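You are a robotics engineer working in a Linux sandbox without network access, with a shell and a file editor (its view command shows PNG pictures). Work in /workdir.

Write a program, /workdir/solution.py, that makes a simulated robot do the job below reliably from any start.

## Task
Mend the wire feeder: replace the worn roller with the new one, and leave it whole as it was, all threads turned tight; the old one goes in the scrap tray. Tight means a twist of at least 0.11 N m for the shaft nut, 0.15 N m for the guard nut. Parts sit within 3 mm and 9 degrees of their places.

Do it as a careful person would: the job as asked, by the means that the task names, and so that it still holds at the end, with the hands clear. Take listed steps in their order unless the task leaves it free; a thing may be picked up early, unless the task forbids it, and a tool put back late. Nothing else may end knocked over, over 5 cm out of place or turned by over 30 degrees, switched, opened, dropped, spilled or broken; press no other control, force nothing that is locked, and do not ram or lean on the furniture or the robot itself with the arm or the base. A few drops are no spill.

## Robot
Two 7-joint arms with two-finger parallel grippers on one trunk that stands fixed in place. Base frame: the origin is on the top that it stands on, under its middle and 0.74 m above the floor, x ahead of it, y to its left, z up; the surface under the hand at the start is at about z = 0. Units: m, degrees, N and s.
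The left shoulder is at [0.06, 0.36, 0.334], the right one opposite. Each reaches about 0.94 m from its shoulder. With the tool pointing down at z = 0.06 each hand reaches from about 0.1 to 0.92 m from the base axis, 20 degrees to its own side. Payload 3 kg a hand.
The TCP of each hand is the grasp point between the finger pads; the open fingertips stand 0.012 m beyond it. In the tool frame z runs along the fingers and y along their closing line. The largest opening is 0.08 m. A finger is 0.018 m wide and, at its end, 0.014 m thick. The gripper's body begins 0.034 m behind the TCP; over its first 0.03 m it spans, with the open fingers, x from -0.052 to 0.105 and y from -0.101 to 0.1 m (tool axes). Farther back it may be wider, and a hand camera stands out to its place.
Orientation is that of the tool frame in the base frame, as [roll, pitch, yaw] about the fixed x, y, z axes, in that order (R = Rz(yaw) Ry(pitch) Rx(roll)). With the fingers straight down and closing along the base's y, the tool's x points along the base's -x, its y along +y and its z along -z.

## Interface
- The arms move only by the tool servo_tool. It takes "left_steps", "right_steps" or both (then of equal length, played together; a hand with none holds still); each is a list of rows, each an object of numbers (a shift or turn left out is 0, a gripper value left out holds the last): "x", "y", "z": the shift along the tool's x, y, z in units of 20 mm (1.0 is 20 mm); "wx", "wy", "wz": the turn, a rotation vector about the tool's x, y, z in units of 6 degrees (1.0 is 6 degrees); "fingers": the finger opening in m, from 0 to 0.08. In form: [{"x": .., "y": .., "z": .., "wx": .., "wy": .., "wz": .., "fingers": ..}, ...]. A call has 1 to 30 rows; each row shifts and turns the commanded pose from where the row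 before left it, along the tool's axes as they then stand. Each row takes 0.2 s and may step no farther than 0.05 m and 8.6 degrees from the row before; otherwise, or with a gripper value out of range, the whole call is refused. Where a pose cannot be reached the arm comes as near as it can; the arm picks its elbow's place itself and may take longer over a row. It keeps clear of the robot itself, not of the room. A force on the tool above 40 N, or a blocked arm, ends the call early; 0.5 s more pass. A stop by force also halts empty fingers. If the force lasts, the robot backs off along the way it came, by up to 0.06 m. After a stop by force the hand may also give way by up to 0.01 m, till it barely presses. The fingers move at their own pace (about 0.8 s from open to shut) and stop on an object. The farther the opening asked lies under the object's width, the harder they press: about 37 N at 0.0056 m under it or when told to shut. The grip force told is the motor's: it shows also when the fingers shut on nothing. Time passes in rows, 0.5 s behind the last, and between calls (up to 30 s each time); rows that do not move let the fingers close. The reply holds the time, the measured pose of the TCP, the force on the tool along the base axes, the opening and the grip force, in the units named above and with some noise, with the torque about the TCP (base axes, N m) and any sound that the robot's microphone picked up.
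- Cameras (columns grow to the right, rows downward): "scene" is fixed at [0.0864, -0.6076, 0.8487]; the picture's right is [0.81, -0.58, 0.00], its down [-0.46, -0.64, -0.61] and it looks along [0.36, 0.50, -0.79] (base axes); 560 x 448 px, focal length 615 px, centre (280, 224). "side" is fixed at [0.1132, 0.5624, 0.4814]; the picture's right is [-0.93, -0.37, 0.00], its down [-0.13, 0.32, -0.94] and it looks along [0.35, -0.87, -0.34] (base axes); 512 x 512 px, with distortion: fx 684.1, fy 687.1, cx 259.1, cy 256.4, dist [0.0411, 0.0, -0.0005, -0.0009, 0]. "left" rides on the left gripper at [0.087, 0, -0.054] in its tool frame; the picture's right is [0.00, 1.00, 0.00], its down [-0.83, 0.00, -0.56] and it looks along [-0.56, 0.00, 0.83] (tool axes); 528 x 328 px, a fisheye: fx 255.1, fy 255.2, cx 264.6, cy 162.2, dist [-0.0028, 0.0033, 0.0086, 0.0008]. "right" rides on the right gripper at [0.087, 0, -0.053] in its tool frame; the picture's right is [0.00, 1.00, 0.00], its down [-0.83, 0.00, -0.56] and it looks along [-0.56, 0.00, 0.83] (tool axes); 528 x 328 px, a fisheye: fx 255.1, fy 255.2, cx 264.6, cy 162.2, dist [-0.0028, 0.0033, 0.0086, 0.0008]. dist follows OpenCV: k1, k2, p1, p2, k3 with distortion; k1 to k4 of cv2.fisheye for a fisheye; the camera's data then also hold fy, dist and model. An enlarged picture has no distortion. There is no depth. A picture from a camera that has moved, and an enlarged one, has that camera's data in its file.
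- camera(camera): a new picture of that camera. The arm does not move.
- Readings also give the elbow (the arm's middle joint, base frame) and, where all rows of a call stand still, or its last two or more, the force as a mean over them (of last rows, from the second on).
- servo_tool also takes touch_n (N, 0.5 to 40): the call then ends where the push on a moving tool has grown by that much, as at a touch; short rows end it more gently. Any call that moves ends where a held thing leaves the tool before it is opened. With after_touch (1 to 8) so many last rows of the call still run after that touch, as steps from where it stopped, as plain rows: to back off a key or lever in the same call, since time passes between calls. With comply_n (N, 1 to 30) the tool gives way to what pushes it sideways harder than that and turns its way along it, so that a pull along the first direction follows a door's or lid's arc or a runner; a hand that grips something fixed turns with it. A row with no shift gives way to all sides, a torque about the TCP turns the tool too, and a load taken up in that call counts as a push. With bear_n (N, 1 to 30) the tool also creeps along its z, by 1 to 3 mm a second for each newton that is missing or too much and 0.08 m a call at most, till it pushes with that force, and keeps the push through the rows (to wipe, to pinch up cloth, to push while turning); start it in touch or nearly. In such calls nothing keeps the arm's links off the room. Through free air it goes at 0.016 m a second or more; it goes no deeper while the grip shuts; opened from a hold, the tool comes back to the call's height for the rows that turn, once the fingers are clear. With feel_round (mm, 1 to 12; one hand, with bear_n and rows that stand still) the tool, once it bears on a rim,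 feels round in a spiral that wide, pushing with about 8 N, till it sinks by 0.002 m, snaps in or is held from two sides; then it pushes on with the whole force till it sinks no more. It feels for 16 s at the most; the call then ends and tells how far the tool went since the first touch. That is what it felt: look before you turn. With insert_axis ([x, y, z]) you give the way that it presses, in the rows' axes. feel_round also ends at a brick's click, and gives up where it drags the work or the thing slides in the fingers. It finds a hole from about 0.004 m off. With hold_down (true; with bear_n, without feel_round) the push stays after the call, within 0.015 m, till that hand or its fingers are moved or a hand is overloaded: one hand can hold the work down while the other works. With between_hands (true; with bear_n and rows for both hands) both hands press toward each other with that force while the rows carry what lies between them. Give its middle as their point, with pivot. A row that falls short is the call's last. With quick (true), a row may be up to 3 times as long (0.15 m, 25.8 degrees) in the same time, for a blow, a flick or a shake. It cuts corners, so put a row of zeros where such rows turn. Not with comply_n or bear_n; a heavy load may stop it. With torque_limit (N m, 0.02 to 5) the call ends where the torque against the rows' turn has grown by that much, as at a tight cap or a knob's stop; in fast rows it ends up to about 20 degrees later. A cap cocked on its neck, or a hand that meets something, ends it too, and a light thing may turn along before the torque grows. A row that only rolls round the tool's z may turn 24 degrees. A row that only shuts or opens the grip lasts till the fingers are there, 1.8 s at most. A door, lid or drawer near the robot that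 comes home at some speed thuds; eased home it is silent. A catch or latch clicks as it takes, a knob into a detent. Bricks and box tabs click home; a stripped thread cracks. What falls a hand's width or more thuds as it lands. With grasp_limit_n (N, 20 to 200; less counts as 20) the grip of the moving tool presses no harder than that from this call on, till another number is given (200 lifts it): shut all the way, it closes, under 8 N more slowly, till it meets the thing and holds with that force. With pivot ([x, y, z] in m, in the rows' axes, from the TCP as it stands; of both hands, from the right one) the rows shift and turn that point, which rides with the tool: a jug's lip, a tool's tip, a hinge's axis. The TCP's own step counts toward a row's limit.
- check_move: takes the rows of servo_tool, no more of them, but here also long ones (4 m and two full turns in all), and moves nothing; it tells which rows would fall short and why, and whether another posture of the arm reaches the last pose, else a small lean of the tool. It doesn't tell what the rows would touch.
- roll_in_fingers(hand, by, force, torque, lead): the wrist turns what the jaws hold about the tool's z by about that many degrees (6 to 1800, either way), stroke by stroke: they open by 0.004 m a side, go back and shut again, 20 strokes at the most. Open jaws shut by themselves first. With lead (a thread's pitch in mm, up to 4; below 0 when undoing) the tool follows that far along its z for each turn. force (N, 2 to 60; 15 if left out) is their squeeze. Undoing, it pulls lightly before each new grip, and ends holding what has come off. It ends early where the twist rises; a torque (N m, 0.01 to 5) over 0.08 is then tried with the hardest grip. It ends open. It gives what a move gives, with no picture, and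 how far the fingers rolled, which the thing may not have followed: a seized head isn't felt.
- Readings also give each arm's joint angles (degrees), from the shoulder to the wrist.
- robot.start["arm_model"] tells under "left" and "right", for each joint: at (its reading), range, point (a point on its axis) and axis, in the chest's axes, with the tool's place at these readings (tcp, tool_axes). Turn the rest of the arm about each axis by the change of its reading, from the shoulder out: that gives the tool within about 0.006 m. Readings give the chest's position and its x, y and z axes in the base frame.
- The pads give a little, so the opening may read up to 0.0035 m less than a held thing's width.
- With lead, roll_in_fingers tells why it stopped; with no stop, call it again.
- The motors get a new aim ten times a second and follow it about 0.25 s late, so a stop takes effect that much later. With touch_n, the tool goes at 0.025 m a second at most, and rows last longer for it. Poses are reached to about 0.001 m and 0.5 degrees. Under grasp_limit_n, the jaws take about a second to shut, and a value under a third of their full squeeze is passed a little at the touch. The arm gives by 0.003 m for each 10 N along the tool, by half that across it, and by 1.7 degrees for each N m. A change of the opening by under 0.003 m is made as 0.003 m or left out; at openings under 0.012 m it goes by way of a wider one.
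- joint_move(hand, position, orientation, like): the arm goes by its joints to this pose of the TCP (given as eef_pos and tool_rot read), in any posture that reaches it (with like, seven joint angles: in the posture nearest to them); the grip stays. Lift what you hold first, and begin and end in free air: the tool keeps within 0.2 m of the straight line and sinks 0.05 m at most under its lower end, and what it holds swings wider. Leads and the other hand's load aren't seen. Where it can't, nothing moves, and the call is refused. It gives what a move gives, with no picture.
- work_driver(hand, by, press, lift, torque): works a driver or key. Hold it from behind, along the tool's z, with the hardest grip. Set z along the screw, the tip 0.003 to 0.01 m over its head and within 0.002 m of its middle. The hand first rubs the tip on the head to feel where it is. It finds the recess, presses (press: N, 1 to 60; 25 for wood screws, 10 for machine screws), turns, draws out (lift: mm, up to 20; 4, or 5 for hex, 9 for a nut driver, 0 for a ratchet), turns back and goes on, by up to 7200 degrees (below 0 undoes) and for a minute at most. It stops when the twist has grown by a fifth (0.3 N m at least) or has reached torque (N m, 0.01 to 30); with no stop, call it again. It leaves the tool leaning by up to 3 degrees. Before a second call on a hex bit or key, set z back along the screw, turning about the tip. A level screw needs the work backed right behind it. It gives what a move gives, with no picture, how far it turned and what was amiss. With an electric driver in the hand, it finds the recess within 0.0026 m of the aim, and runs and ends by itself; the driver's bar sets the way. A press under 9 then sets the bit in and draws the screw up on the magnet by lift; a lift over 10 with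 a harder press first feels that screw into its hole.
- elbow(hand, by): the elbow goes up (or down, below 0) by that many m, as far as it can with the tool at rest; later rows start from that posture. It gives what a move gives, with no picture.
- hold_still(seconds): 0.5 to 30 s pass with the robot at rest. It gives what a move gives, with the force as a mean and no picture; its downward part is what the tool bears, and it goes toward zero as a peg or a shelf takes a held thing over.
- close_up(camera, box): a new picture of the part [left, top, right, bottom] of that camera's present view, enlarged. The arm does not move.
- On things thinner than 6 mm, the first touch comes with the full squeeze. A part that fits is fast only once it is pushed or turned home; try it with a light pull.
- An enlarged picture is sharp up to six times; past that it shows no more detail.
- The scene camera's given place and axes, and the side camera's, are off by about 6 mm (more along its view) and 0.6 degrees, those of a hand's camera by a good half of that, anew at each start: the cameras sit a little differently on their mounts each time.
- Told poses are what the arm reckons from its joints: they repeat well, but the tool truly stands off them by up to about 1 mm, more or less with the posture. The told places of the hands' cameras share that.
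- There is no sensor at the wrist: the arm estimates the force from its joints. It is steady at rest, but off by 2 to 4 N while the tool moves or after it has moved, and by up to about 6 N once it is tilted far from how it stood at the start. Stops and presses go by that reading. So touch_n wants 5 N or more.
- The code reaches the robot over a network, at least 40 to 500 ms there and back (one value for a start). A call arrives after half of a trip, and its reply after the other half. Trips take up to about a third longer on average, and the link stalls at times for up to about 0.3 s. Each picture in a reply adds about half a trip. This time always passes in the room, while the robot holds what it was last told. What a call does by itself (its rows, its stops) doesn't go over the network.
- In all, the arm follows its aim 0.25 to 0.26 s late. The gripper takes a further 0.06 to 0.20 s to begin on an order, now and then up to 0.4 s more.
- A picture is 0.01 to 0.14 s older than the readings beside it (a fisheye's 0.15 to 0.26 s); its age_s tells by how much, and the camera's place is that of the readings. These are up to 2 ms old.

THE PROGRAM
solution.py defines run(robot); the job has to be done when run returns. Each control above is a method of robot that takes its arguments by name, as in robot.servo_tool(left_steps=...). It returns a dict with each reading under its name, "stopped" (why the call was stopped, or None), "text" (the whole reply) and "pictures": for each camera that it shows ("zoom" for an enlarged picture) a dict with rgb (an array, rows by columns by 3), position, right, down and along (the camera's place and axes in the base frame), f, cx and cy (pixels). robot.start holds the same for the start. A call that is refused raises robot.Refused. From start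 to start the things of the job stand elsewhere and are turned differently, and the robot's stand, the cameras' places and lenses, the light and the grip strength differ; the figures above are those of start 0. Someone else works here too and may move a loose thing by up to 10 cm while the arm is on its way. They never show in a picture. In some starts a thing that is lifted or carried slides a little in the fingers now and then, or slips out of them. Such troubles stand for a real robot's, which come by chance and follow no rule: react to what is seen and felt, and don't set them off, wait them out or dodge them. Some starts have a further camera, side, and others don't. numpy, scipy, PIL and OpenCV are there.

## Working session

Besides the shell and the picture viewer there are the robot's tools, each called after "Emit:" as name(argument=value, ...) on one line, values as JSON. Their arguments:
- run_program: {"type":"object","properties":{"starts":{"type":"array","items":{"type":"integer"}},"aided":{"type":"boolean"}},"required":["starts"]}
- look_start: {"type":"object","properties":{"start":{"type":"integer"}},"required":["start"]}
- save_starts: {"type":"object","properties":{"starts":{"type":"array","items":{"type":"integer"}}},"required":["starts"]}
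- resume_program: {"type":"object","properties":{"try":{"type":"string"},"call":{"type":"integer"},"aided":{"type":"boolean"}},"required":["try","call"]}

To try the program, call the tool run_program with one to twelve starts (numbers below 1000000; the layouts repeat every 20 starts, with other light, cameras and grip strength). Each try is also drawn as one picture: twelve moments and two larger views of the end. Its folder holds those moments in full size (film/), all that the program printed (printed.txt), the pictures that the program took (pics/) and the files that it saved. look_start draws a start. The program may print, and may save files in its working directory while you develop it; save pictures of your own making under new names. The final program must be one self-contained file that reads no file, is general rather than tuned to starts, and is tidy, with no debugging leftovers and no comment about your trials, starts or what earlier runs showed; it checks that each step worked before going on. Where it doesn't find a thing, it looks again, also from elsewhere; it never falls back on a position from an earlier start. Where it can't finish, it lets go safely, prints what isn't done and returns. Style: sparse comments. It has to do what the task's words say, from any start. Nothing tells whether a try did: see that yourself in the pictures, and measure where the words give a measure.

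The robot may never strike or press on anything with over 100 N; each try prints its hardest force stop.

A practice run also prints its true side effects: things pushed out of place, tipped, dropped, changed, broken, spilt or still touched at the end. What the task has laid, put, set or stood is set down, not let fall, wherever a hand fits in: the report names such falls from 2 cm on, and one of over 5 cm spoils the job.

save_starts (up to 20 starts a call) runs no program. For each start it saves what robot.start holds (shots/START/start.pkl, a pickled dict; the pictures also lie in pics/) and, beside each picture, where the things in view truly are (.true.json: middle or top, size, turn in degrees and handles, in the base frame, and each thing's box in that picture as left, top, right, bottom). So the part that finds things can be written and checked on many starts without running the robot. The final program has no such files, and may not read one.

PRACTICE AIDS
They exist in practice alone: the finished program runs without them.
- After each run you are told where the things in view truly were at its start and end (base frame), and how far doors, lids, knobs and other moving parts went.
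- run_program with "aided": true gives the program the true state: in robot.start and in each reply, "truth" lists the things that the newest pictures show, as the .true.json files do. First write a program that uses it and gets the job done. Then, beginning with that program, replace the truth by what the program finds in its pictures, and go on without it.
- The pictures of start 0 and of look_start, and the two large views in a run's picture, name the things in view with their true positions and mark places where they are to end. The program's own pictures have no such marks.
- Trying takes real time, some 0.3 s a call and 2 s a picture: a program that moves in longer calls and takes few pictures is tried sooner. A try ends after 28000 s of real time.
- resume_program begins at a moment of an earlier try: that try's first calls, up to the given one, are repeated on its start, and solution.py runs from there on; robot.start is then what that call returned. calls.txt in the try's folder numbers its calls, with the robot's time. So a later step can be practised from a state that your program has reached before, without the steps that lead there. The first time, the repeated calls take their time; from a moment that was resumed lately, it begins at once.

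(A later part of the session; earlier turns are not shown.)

Emit:
run_program(starts=[510,511,512,513,514,515,516,517,518,519])

```text
start 510: the program ran to its end; ended at 1404 s after 685 calls; force stops 2, the hardest at 40 N; side effects: none; picture: runs/066_start510/film.png
truly, at the start (base frame, m): new roller middle [0.38, -0.301, 0.008], turned 132.0 degrees; shaft collar middle [0.368, -0.13, 0.069], turned -90.0 degrees; pressure yoke middle [0.395, -0.13, 0.06], turned -90.0 degrees; roller guard middle [0.368, -0.13, 0.106], turned -90.0 degrees; shaft nut middle [0.368, -0.13, 0.082], turned -90.0 degrees; guard nut middle [0.368, -0.178, 0.109], turned -90.0 degrees; worn roller middle [0.368, -0.13, 0.057], turned -90.0 degrees; scrap top [0.258, -0.31, 0.004], turned -4.0 degrees; feeder leaflet middle [0.585, -0.07, 0.133], turned -78.0 degrees; spool nut middle [0.38, 0.0, 0.098], turned -90.0 degrees; wire spool middle [0.38, 0.0, 0.068], turned -90.0 degrees; scrap tray middle [0.258, -0.31, 0.015], turned -4.0 degrees; centre disc middle [0.475, 0.27, 0.014], turned 90.0 degrees
truly, at the end (base frame, m): new roller middle [0.368, -0.13, 0.057], turned 87.0 degrees; shaft collar middle [0.369, -0.13, 0.069], turned -101.0 degrees; pressure yoke middle [0.395, -0.13, 0.06], turned -90.0 degrees; roller guard middle [0.368, -0.13, 0.106], turned -91.0 degrees; shaft nut middle [0.368, -0.13, 0.082], turned 142.0 degrees; guard nut middle [0.368, -0.178, 0.108], turned -134.0 degrees; worn roller middle [0.257, -0.311, 0.012], turned -139.0 degrees; scrap top [0.257, -0.311, 0.004], turned -4.0 degrees; spoon leaf middle [0.395, 0.332, 0.034], turned -90.0 degrees; spoon leaf middle [0.325, 0.332, 0.034], turned -90.0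 degrees; petal holder middle [0.475, 0.355, 0.019], turned -90.0 degrees; stem sleeve middle [0.265, 0.37, 0.028], turned 90.0 degrees; stem sleeve middle [0.265, 0.315, 0.028], turned 90.0 degrees; stem parts board middle [0.375, 0.315, 0.011], turned -90.0 degrees; centre disc middle [0.475, 0.27, 0.014], turned 90.0 degrees; stem sleeve middle [0.265, 0.26, 0.028], turned 90.0 degrees
The guard slipped out of the fingers.
The shaft nut is tight at 0.35 N m.
The guard nut is tight at 0.32 N m.
The feeder is mended.

start 511: the program ran to its end; ended at 902 s after 521 calls; force stops 0; side effects: none; picture: runs/066_start511/film.png
truly, at the start (base frame, m): new roller middle [0.212, -0.236, 0.008], turned -175.0 degrees; shaft collar middle [0.318, -0.18, 0.069], turned -90.0 degrees; pressure yoke middle [0.345, -0.18, 0.06], turned -90.0 degrees; roller guard middle [0.318, -0.18, 0.106], turned -90.0 degrees; shaft nut middle [0.318, -0.18, 0.082], turned -90.0 degrees; guard nut middle [0.318, -0.228, 0.109], turned -90.0 degrees; worn roller middle [0.318, -0.18, 0.057], turned -90.0 degrees; scrap top [0.278, -0.36, 0.004], turned 91.0 degrees; feeder leaflet middle [0.548, -0.065, 0.133], turned -84.0 degrees; spool nut middle [0.33, -0.05, 0.098], turned -90.0 degrees; wire spool middle [0.33, -0.05, 0.068], turned -90.0 degrees; scrap tray middle [0.278, -0.36, 0.015], turned 91.0 degrees
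truly, at the end (base frame, m): new roller middle [0.318, -0.18, 0.057], turned 91.0 degrees; shaft collar middle [0.318, -0.181, 0.069], turned -87.0 degrees; pressure yoke middle [0.345, -0.18, 0.06], turned -91.0 degrees; roller guard middle [0.318, -0.18, 0.106], turned -90.0 degrees; shaft nut middle [0.318, -0.18, 0.082], turned -66.0 degrees; guard nut middle [0.318, -0.228, 0.108], turned 146.0 degrees; worn roller middle [0.279, -0.36, 0.012], turned -179.0 degrees; scrap top [0.278, -0.36, 0.004], turned 91.0 degrees; flower leaflet middle [0.589, 0.445, 0.133], turned -90.0 degrees; petal holder middle [0.425, 0.305, 0.019], turned -90.0 degrees; spoon leaf middle [0.275, 0.282, 0.034], turned -90.0 degrees; flower stand middle [0.31, 0.445, 0.095], turned -90.0 degrees; centre disc middle [0.425, 0.22, 0.014], turned 90.0 degrees; stem parts board middle [0.325, 0.265, 0.011], turned -90.0 degrees; stem sleeve middle [0.215, 0.32, 0.028], turned 90.0 degrees; stem sleeve middle [0.215, 0.265, 0.028], turned 90.0 degrees
The shaft nut is tight at 0.41 N m.
The guard nut is tight at 0.41 N m.
The feeder is mended.

start 512: the program ran to its end; ended at 1020 s after 532 calls; force stops 0; side effects: none; picture: runs/066_start512/film.png
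truly, at the start (base frame, m): new roller middle [0.435, -0.098, 0.008], turned -123.0 degrees; shaft collar middle [0.318, -0.13, 0.069], turned -90.0 degrees; pressure yoke middle [0.345, -0.13, 0.06], turned -90.0 degrees; roller guard middle [0.318, -0.13, 0.106], turned -90.0 degrees; shaft nut middle [0.318, -0.13, 0.082], turned -90.0 degrees; guard nut middle [0.318, -0.178, 0.109], turned -90.0 degrees; worn roller middle [0.318, -0.13, 0.057], turned -90.0 degrees; scrap top [0.35, -0.344, 0.004], turned -93.0 degrees; feeder leaflet middle [0.588, -0.113, 0.133], turned -89.0 degrees; spool nut middle [0.33, 0.0, 0.098], turned -90.0 degrees; scrap tray middle [0.35, -0.344, 0.015], turned -93.0 degrees; wire spool middle [0.33, 0.0, 0.068], turned -90.0 degrees; centre disc middle [0.425, 0.27, 0.014], turned 90.0 degrees
truly, at the end (base frame, m): new roller middle [0.318, -0.13, 0.057], turned 179.0 degrees; shaft collar middle [0.318, -0.13, 0.069], turned -11.0 degrees; pressure yoke middle [0.345, -0.13, 0.06], turned -90.0 degrees; roller guard middle [0.318, -0.13, 0.106], turned -90.0 degrees; shaft nut middle [0.318, -0.13, 0.082], turned -82.0 degrees; guard nut middle [0.318, -0.178, 0.108], turned 130.0 degrees; worn roller middle [0.351, -0.346, 0.012], turned 133.0 degrees; scrap top [0.35, -0.344, 0.004], turned -93.0 degrees; spoon leaf middle [0.345, 0.332, 0.034], turned -90.0 degrees; petal holder middle [0.425, 0.355, 0.019], turned -90.0 degrees; flower leaflet middle [0.589, 0.495, 0.133], turned -90.0 degrees; spoon leaf middle [0.275, 0.332, 0.034], turned -90.0 degrees; centre disc middle [0.425, 0.27, 0.014], turned 90.0 degrees; stem parts board middle [0.325, 0.315, 0.011], turned -90.0 degrees; stem sleeve middle [0.215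, 0.37, 0.028], turned 90.0 degrees; stem sleeve middle [0.215, 0.315, 0.028], turned 90.0 degrees
The shaft nut is tight at 0.44 N m.
The guard nut is tight at 0.42 N m.
The feeder is mended.

start 513: the program ran to its end; ended at 1033 s after 566 calls; force stops 0; side effects: none; picture: runs/066_start513/film.png
truly, at the start (base frame, m): new roller middle [0.305, -0.339, 0.008], turned -82.0 degrees; shaft collar middle [0.368, -0.13, 0.069], turned -90.0 degrees; pressure yoke middle [0.395, -0.13, 0.06], turned -90.0 degrees; roller guard middle [0.368, -0.13, 0.106], turned -90.0 degrees; shaft nut middle [0.368, -0.13, 0.082], turned -90.0 degrees; guard nut middle [0.368, -0.178, 0.109], turned -90.0 degrees; worn roller middle [0.368, -0.13, 0.057], turned -90.0 degrees; scrap top [0.414, -0.301, 0.004], turned -79.0 degrees; feeder leaflet middle [0.641, -0.115, 0.133], turned -88.0 degrees; spool nut middle [0.38, 0.0, 0.098], turned -90.0 degrees; wire spool middle [0.38, 0.0, 0.068], turned -90.0 degrees; scrap tray middle [0.414, -0.301, 0.015], turned -79.0 degrees
truly, at the end (base frame, m): new roller middle [0.368, -0.13, 0.057], turned -1.0 degrees; shaft collar middle [0.368, -0.13, 0.069], turned -108.0 degrees; pressure yoke middle [0.395, -0.13, 0.06], turned -90.0 degrees; roller guard middle [0.369, -0.13, 0.106], turned -90.0 degrees; shaft nut middle [0.368, -0.13, 0.082], turned 18.0 degrees; guard nut middle [0.368, -0.178, 0.108], turned -129.0 degrees; worn roller middle [0.414, -0.302, 0.012], turned 145.0 degrees; scrap top [0.414, -0.301, 0.004], turned -79.0 degrees; spoon leaf middle [0.395, 0.332, 0.034], turned -90.0 degrees; spoon leaf middle [0.325, 0.332, 0.034], turned -90.0 degrees; petal holder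 middle [0.475, 0.355, 0.019], turned -90.0 degrees; stem sleeve middle [0.265, 0.37, 0.028], turned 90.0 degrees; stem sleeve middle [0.265, 0.315, 0.028], turned 90.0 degrees; stem parts board middle [0.375, 0.315, 0.011], turned -90.0 degrees; centre disc middle [0.475, 0.27, 0.014], turned 90.0 degrees; stem sleeve middle [0.265, 0.26, 0.028], turned 90.0 degrees
The shaft nut is tight at 0.35 N m.
The guard nut is tight at 0.24 N m.
The feeder is mended.

start 514: the program ran to its end; ended at 808 s after 500 calls; force stops 0; side effects: none; picture: runs/066_start514/film.png
truly, at the start (base frame, m): new roller middle [0.27, -0.193, 0.008], turned 76.0 degrees; shaft collar middle [0.368, -0.13, 0.069], turned -90.0 degrees; pressure yoke middle [0.395, -0.13, 0.06], turned -90.0 degrees; roller guard middle [0.368, -0.13, 0.106], turned -90.0 degrees; shaft nut middle [0.368, -0.13, 0.082], turned -90.0 degrees; guard nut middle [0.368, -0.178, 0.109], turned -90.0 degrees; worn roller middle [0.368, -0.13, 0.057], turned -90.0 degrees; scrap top [0.33, -0.322, 0.004], turned -35.0 degrees; scrap tray middle [0.33, -0.322, 0.015], turned -35.0 degrees; feeder leaflet middle [0.598, -0.128, 0.133], turned -96.0 degrees; spool nut middle [0.38, 0.0, 0.098], turned -90.0 degrees; wire spool middle [0.38, 0.0, 0.068], turned -90.0 degrees
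truly, at the end (base frame, m): new roller middle [0.368, -0.13, 0.057], turned 0.0 degrees; shaft collar middle [0.368, -0.129, 0.069], turned -90.0 degrees; pressure yoke middle [0.395, -0.13, 0.06], turned -90.0 degrees; roller guard middle [0.368, -0.13, 0.106], turned -90.0 degrees; shaft nut middle [0.368, -0.13, 0.082], turned 29.0 degrees; guard nut middle [0.368, -0.178, 0.108], turned -140.0 degrees; worn roller middle [0.33, -0.323, 0.012], turned -171.0 degrees; scrap top [0.33, -0.322, 0.004], turned -35.0 degrees; spoon leaf middle [0.395, 0.332, 0.034], turned -90.0 degrees; spoon leaf middle [0.325, 0.332, 0.034], turned -90.0 degrees; petal holder middle [0.475, 0.355, 0.019], turned -90.0 degrees; stem sleeve middle [0.265, 0.37, 0.028], turned 90.0 degrees; stem sleeve middle [0.265, 0.315, 0.028], turned 90.0 degrees; stem parts board middle [0.375, 0.315, 0.011], turned -90.0 degrees; centre disc middle [0.475, 0.27, 0.014], turned 90.0 degrees; stem sleeve middle [0.265, 0.26, 0.028], turned 90.0 degrees
The shaft nut is tight at 0.39 N m.
The guard nut is tight at 0.27 N m.
The feeder is mended.

start 515: the program ran to its end; ended at 1226 s after 589 calls; force stops 1, the hardest at 40 N; side effects: none; picture: runs/066_start515/film.png
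truly, at the start (base frame, m): new roller middle [0.202, -0.248, 0.008], turned 86.0 degrees; shaft collar middle [0.368, -0.13, 0.069], turned -90.0 degrees; pressure yoke middle [0.395, -0.13, 0.06], turned -90.0 degrees; roller guard middle [0.368, -0.13, 0.106], turned -90.0 degrees; shaft nut middle [0.368, -0.13, 0.082], turned -90.0 degrees; guard nut middle [0.368, -0.178, 0.109], turned -90.0 degrees; worn roller middle [0.368, -0.13, 0.057], turned -90.0 degrees; scrap top [0.317, -0.278, 0.004], turned -123.0 degrees; spool nut middle [0.38, 0.0, 0.098], turned -90.0 degrees; feeder leaflet middle [0.605, -0.031, 0.133], turned -87.0 degrees; wire spool middle [0.38, 0.0, 0.068], turned -90.0 degrees; scrap tray middle [0.317, -0.278, 0.015], turned -123.0 degrees; centre disc middle [0.475, 0.27, 0.014], turned 90.0 degrees; stem sleeve middle [0.265, 0.26, 0.028], turned 90.0 degrees
truly, at the end (base frame, m): new roller middle [0.368, -0.13, 0.057], turned 0.0 degrees; shaft collar middle [0.369, -0.13, 0.069], turned -108.0 degrees; pressure yoke middle [0.394, -0.13, 0.06], turned -90.0 degrees; roller guard middle [0.368, -0.13, 0.106], turned -90.0 degrees; shaft nut middle [0.368, -0.13, 0.082], turned 21.0 degrees; guard nut middle [0.368, -0.178, 0.108], turned -141.0 degrees; worn roller middle [0.315, -0.278, 0.012], turned -168.0 degrees; scrap top [0.317, -0.278, 0.004], turned -123.0 degrees; spoon leaf middle [0.395, 0.332, 0.034], turned -90.0 degrees; spoon leaf middle [0.325, 0.332, 0.034], turned -90.0 degrees; petal holder middle [0.475, 0.355, 0.019], turned -90.0 degrees; stem sleeve middle [0.265, 0.315, 0.028], turned 90.0 degrees; stem parts board middle [0.375, 0.315, 0.011], turned -90.0 degrees; centre disc middle [0.475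, 0.27, 0.014], turned 90.0 degrees; stem sleeve middle [0.265, 0.26, 0.028], turned 90.0 degrees; flower stand middle [0.36, 0.495, 0.095], turned -90.0 degrees
The shaft nut is tight at 0.44 N m.
The guard nut is tight at 0.50 N m.
The feeder is mended.

start 516: the program ran to its end; ended at 928 s after 527 calls; force stops 0; side effects: none; picture: runs/066_start516/film.png
truly, at the start (base frame, m): new roller middle [0.464, -0.16, 0.008], turned -20.0 degrees; shaft collar middle [0.368, -0.13, 0.069], turned -90.0 degrees; pressure yoke middle [0.395, -0.13, 0.06], turned -90.0 degrees; roller guard middle [0.368, -0.13, 0.106], turned -90.0 degrees; shaft nut middle [0.368, -0.13, 0.082], turned -90.0 degrees; guard nut middle [0.368, -0.178, 0.109], turned -90.0 degrees; worn roller middle [0.368, -0.13, 0.057], turned -90.0 degrees; scrap top [0.42, -0.306, 0.004], turned -92.0 degrees; feeder leaflet middle [0.614, -0.048, 0.133], turned -94.0 degrees; spool nut middle [0.38, 0.0, 0.098], turned -90.0 degrees; wire spool middle [0.38, 0.0, 0.068], turned -90.0 degrees; scrap tray middle [0.42, -0.306, 0.015], turned -92.0 degrees; centre disc middle [0.475, 0.27, 0.014], turned 90.0 degrees
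truly, at the end (base frame, m): new roller middle [0.368, -0.13, 0.057], turned -91.0 degrees; shaft collar middle [0.368, -0.13, 0.069], turned -101.0 degrees; pressure yoke middle [0.395, -0.13, 0.06], turned -90.0 degrees; roller guard middle [0.369, -0.13, 0.106], turned -90.0 degrees; shaft nut middle [0.368, -0.13, 0.082], turned 28.0 degrees; guard nut middle [0.368, -0.178, 0.108], turned 98.0 degrees; worn roller middle [0.419, -0.306, 0.012], turned 148.0 degrees; scrap top [0.42, -0.306, 0.004], turned -92.0 degrees; spoon leaf middle [0.395, 0.332, 0.034], turned -90.0 degrees; spoon leaf middle [0.325, 0.332, 0.034], turned -90.0 degrees; petal holder middle [0.475, 0.355, 0.019], turned -90.0 degrees; stem sleeve middle [0.265, 0.37, 0.028], turned 90.0 degrees; stem sleeve middle [0.265, 0.315, 0.028], turned 90.0 degrees; stem parts board middle [0.375, 0.315, 0.011], turned -90.0 degrees; centre disc middle [0.475, 0.27, 0.014], turned 90.0 degrees; stem sleeve middle [0.265, 0.26, 0.028], turned 90.0 degrees
The shaft nut is tight at 0.34 N m.
The guard nut is tight at 0.32 N m.
The feeder is mended.

start 517: the program ran to its end; ended at 813 s after 502 calls; force stops 1, the hardest at 40 N; side effects: none; picture: runs/066_start517/film.png
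truly, at the start (base frame, m): new roller middle [0.254, -0.222, 0.008], turned -135.0 degrees; shaft collar middle [0.368, -0.13, 0.069], turned -90.0 degrees; pressure yoke middle [0.395, -0.13, 0.06], turned -90.0 degrees; roller guard middle [0.368, -0.13, 0.106], turned -90.0 degrees; shaft nut middle [0.368, -0.13, 0.082], turned -90.0 degrees; guard nut middle [0.368, -0.178, 0.109], turned -90.0 degrees; worn roller middle [0.368, -0.13, 0.057], turned -90.0 degrees; scrap top [0.43, -0.307, 0.004], turned -87.0 degrees; feeder leaflet middle [0.617, -0.05, 0.133], turned -92.0 degrees; spool nut middle [0.38, 0.0, 0.098], turned -90.0 degrees; wire spool middle [0.38, 0.0, 0.068], turned -90.0 degrees; scrap tray middle [0.43, -0.307, 0.015], turned -87.0 degrees
truly, at the end (base frame, m): new roller middle [0.368, -0.13, 0.057], turned -90.0 degrees; shaft collar middle [0.368, -0.13, 0.069], turned -89.0 degrees; pressure yoke middle [0.395, -0.13, 0.06], turned -90.0 degrees; roller guard middle [0.368, -0.13, 0.106], turned -89.0 degrees; shaft nut middle [0.368, -0.13, 0.082], turned 165.0 degrees; guard nut middle [0.368, -0.178, 0.108], turned -143.0 degrees; worn roller middle [0.431, -0.308, 0.012], turned 137.0 degrees; scrap top [0.43, -0.307, 0.004], turned -87.0 degrees; spoon leaf middle [0.395, 0.332, 0.034], turned -90.0 degrees; spoon leaf middle [0.325, 0.332, 0.034], turned -90.0 degrees; petal holder middle [0.475, 0.355, 0.019], turned -90.0 degrees; stem sleeve middle [0.265, 0.37, 0.028], turned 90.0 degrees; stem sleeve middle [0.265, 0.315, 0.028], turned 90.0 degrees; stem parts board middle [0.375, 0.315, 0.011], turned -90.0 degrees; centre disc middle [0.475, 0.27, 0.014], turned 90.0 degrees; stem sleeve middle [0.265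, 0.26, 0.028], turned 90.0 degrees
The shaft nut is tight at 0.38 N m.
The guard nut is tight at 0.41 N m.
The feeder is mended.

start 518: the program ran to its end; ended at 1008 s after 600 calls; force stops 0; side effects: none; picture: runs/066_start518/film.png
truly, at the start (base frame, m): new roller middle [0.266, -0.383, 0.008], turned -179.0 degrees; shaft collar middle [0.368, -0.13, 0.069], turned -90.0 degrees; pressure yoke middle [0.395, -0.13, 0.06], turned -90.0 degrees; roller guard middle [0.368, -0.13, 0.106], turned -90.0 degrees; shaft nut middle [0.368, -0.13, 0.082], turned -90.0 degrees; guard nut middle [0.368, -0.178, 0.109], turned -90.0 degrees; worn roller middle [0.368, -0.13, 0.057], turned -90.0 degrees; scrap top [0.248, -0.228, 0.004], turned -90.0 degrees; spool nut middle [0.38, 0.0, 0.098], turned -90.0 degrees; wire spool middle [0.38, 0.0, 0.068], turned -90.0 degrees; feeder leaflet middle [0.591, -0.202, 0.133], turned -89.0 degrees; centre disc middle [0.475, 0.27, 0.014], turned 90.0 degrees; scrap tray middle [0.248, -0.228, 0.015], turned -90.0 degrees
truly, at the end (base frame, m): new roller middle [0.368, -0.13, 0.057], turned -178.0 degrees; shaft collar middle [0.369, -0.13, 0.069], turned -90.0 degrees; pressure yoke middle [0.395, -0.13, 0.06], turned -90.0 degrees; roller guard middle [0.368, -0.13, 0.106], turned -90.0 degrees; shaft nut middle [0.368, -0.13, 0.082], turned 28.0 degrees; guard nut middle [0.368, -0.178, 0.108], turned 169.0 degrees; worn roller middle [0.248, -0.228, 0.012], turned -167.0 degrees; scrap top [0.248, -0.228, 0.004], turned -90.0 degrees; spoon leaf middle [0.395, 0.332, 0.034], turned -90.0 degrees; spoon leaf middle [0.325, 0.332, 0.034], turned -90.0 degrees; petal holder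 middle [0.475, 0.355, 0.019], turned -90.0 degrees; stem sleeve middle [0.265, 0.37, 0.028], turned 90.0 degrees; stem sleeve middle [0.265, 0.315, 0.028], turned 90.0 degrees; stem parts board middle [0.375, 0.315, 0.011], turned -90.0 degrees; centre disc middle [0.475, 0.27, 0.014], turned 90.0 degrees; stem sleeve middle [0.265, 0.26, 0.028], turned 90.0 degrees
The shaft nut is tight at 0.36 N m.
The guard nut is tight at 0.27 N m.
The feeder is mended.

start 519: the program ran to its end; ended at 982 s after 538 calls; force stops 1, the hardest at 40 N; side effects: none; picture: runs/066_start519/film.png
truly, at the start (base frame, m): new roller middle [0.275, -0.358, 0.008], turned 116.0 degrees; shaft collar middle [0.368, -0.13, 0.069], turned -90.0 degrees; pressure yoke middle [0.395, -0.13, 0.06], turned -90.0 degrees; roller guard middle [0.368, -0.13, 0.106], turned -90.0 degrees; shaft nut middle [0.368, -0.13, 0.082], turned -90.0 degrees; guard nut middle [0.368, -0.178, 0.109], turned -90.0 degrees; worn roller middle [0.368, -0.13, 0.057], turned -90.0 degrees; scrap top [0.378, -0.349, 0.004], turned 79.0 degrees; feeder leaflet middle [0.557, -0.098, 0.133], turned -92.0 degrees; spool nut middle [0.38, 0.0, 0.098], turned -90.0 degrees; wire spool middle [0.38, 0.0, 0.068], turned -90.0 degrees; scrap tray middle [0.378, -0.349, 0.015], turned 79.0 degrees
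truly, at the end (base frame, m): new roller middle [0.368, -0.13, 0.057], turned -89.0 degrees; shaft collar middle [0.369, -0.13, 0.069], turned -101.0 degrees; pressure yoke middle [0.395, -0.13, 0.06], turned -90.0 degrees; roller guard middle [0.368, -0.13, 0.106], turned -90.0 degrees; shaft nut middle [0.368, -0.13, 0.082], turned 36.0 degrees; guard nut middle [0.368, -0.178, 0.108], turned -127.0 degrees; worn roller middle [0.379, -0.349, 0.012], turned -55.0 degrees; scrap top [0.378, -0.349, 0.004], turned 79.0 degrees; spoon leaf middle [0.395, 0.332, 0.034], turned -90.0 degrees; spoon leaf middle [0.325, 0.332, 0.034], turned -90.0 degrees; petal holder middle [0.475, 0.355, 0.019], turned -90.0 degrees; stem sleeve middle [0.265, 0.37, 0.028], turned 90.0 degrees; stem sleeve middle [0.265, 0.315, 0.028], turned 90.0 degrees; stem parts board middle [0.375, 0.315, 0.011], turned -90.0 degrees; centre disc middle [0.475, 0.27, 0.014], turned 90.0 degrees; stem sleeve middle [0.265, 0.26, 0.028], turned 90.0 degrees
The shaft nut is tight at 0.24 N m.
The guard nut is tight at 0.25 N m.
The feeder is mended.
```

```bash
cd /workdir; cp solution.py /tmp/solution_066.py; rm -rf /tmp/dev_bak8; cp -r dev /tmp/dev_bak8; cmp solution.py runs/066_start519/solution.py && echo same; ls runs/066_start510; head -c 900 runs/066_start510/calls.txt; echo; for s in 510 515 517 519; do echo == $s; grep -n -i -E "40 N|above|overload|force on" runs/066_start$s/calls.txt | cut -c1-260 | head; done; grep -n "#" solution.py | cut -c1-160; grep -n -E "open\(|pickle|truth|import " solution.py
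```

```text
same
calls.txt
film
film.png
pics
printed.txt
solution.py
1 2.1 s servo_tool
2 4.9 s servo_tool
3 6.2 s hold_still
4 6.5 s camera
5 9.9 s servo_tool
6 11.2 s hold_still
7 11.4 s camera
8 14.8 s servo_tool
9 16.1 s hold_still
10 16.4 s camera
11 18.8 s servo_tool
12 20.1 s hold_still
13 20.4 s close_up
14 23.7 s servo_tool
15 25.0 s hold_still
16 25.3 s close_up
17 28.7 s servo_tool
18 30.0 s hold_still
19 30.3 s close_up
20 36.2 s check_move
21 40.4 s servo_tool
22 41.7 s hold_still
23 42.0 s close_up
24 42.5 s check_move
25 45.7 s servo_tool
26 47.0 s hold_still
27 47.3 s close_up
28 47.7 s check_move
29 53.1 s servo_tool
30 54.4 s hold_still
31 54.7 s close_up
32 64.3 s servo_tool
33 65.5 s servo_tool
34 67.3 s servo_tool
35 68.7 s servo_tool
36 71.9 s servo_tool
37 74.0 s servo_tool
38 75.0 s servo_tool
39 78.0 s servo_tool
40 79.2 s servo_tool
41 82.4 s servo_tool
42 84.4 s servo_tool
43 85.4 s servo_tool
44 88.4 s servo_tool
45 89.6 s serv
== 510
== 515
== 517
== 519
36:# The feeder's measures, from the foot of its shaft, with y toward the spool.
43:FITTINGS = [  # centre, half sides, rounding, top
663:        # Half of what a free move misses by is taken for drift of the commanded pose.
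930:    # Looking
1122:    # Taking and setting down
1453:    # Work on the feeder
1546:            # The part may have slid down in the fingers, so the hand stops a little early.
1638:            # The yoke stands as high beside its pins as on them.
2:import heapq
3:from contextlib import suppress
4:from functools import cached_property, lru_cache
5:from itertools import product
7:import cv2
8:import numpy as np
9:from scipy.ndimage import distance_transform_edt, gaussian_filter1d
10:from scipy.optimize import least_squares
11:from scipy.spatial import ConvexHull
12:from scipy.spatial.transform import Rotation
```

View /workdir/runs/066_start510/film.png

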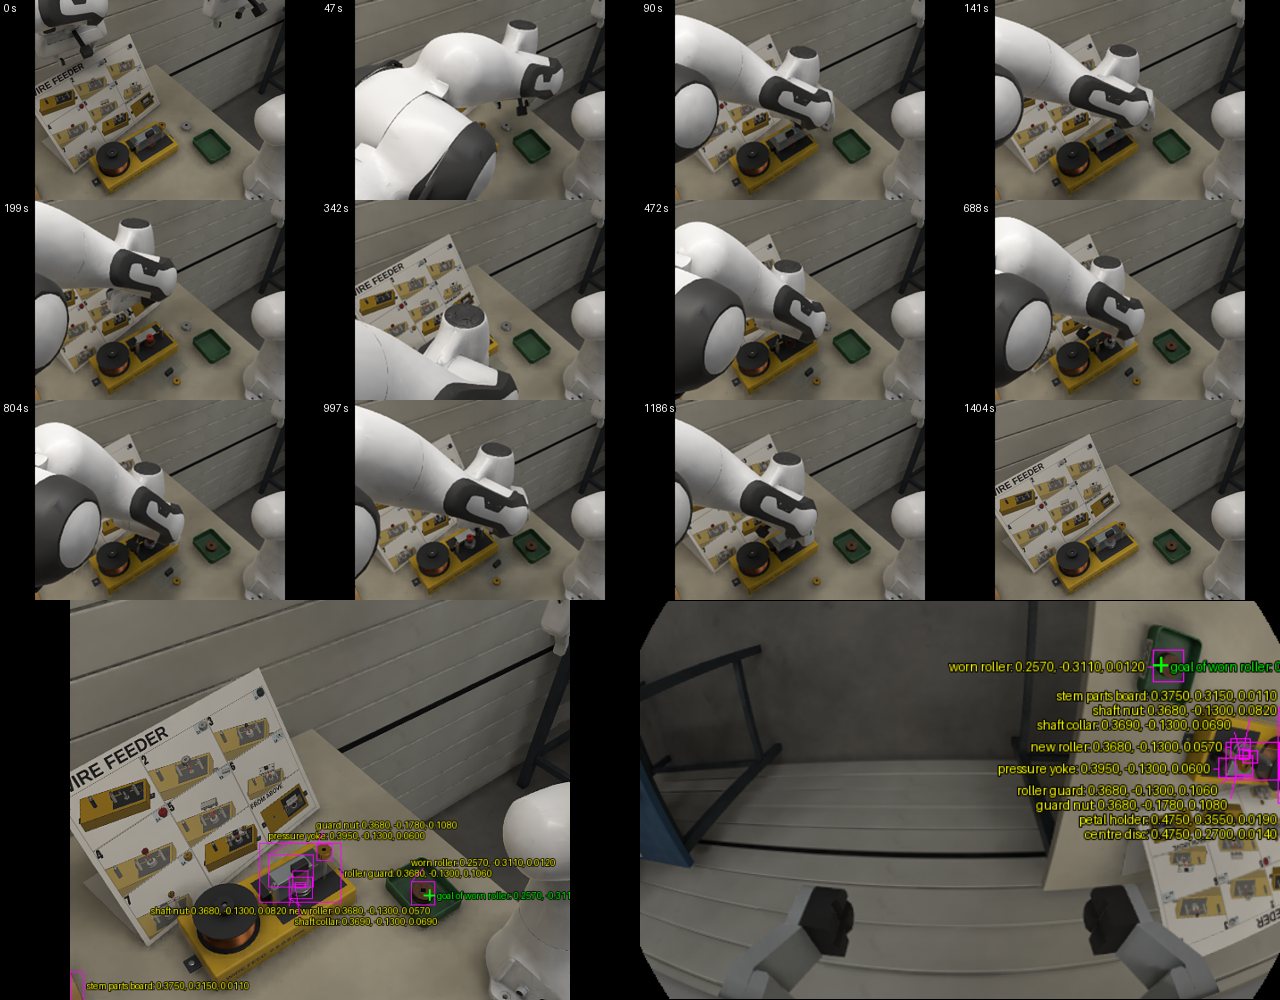

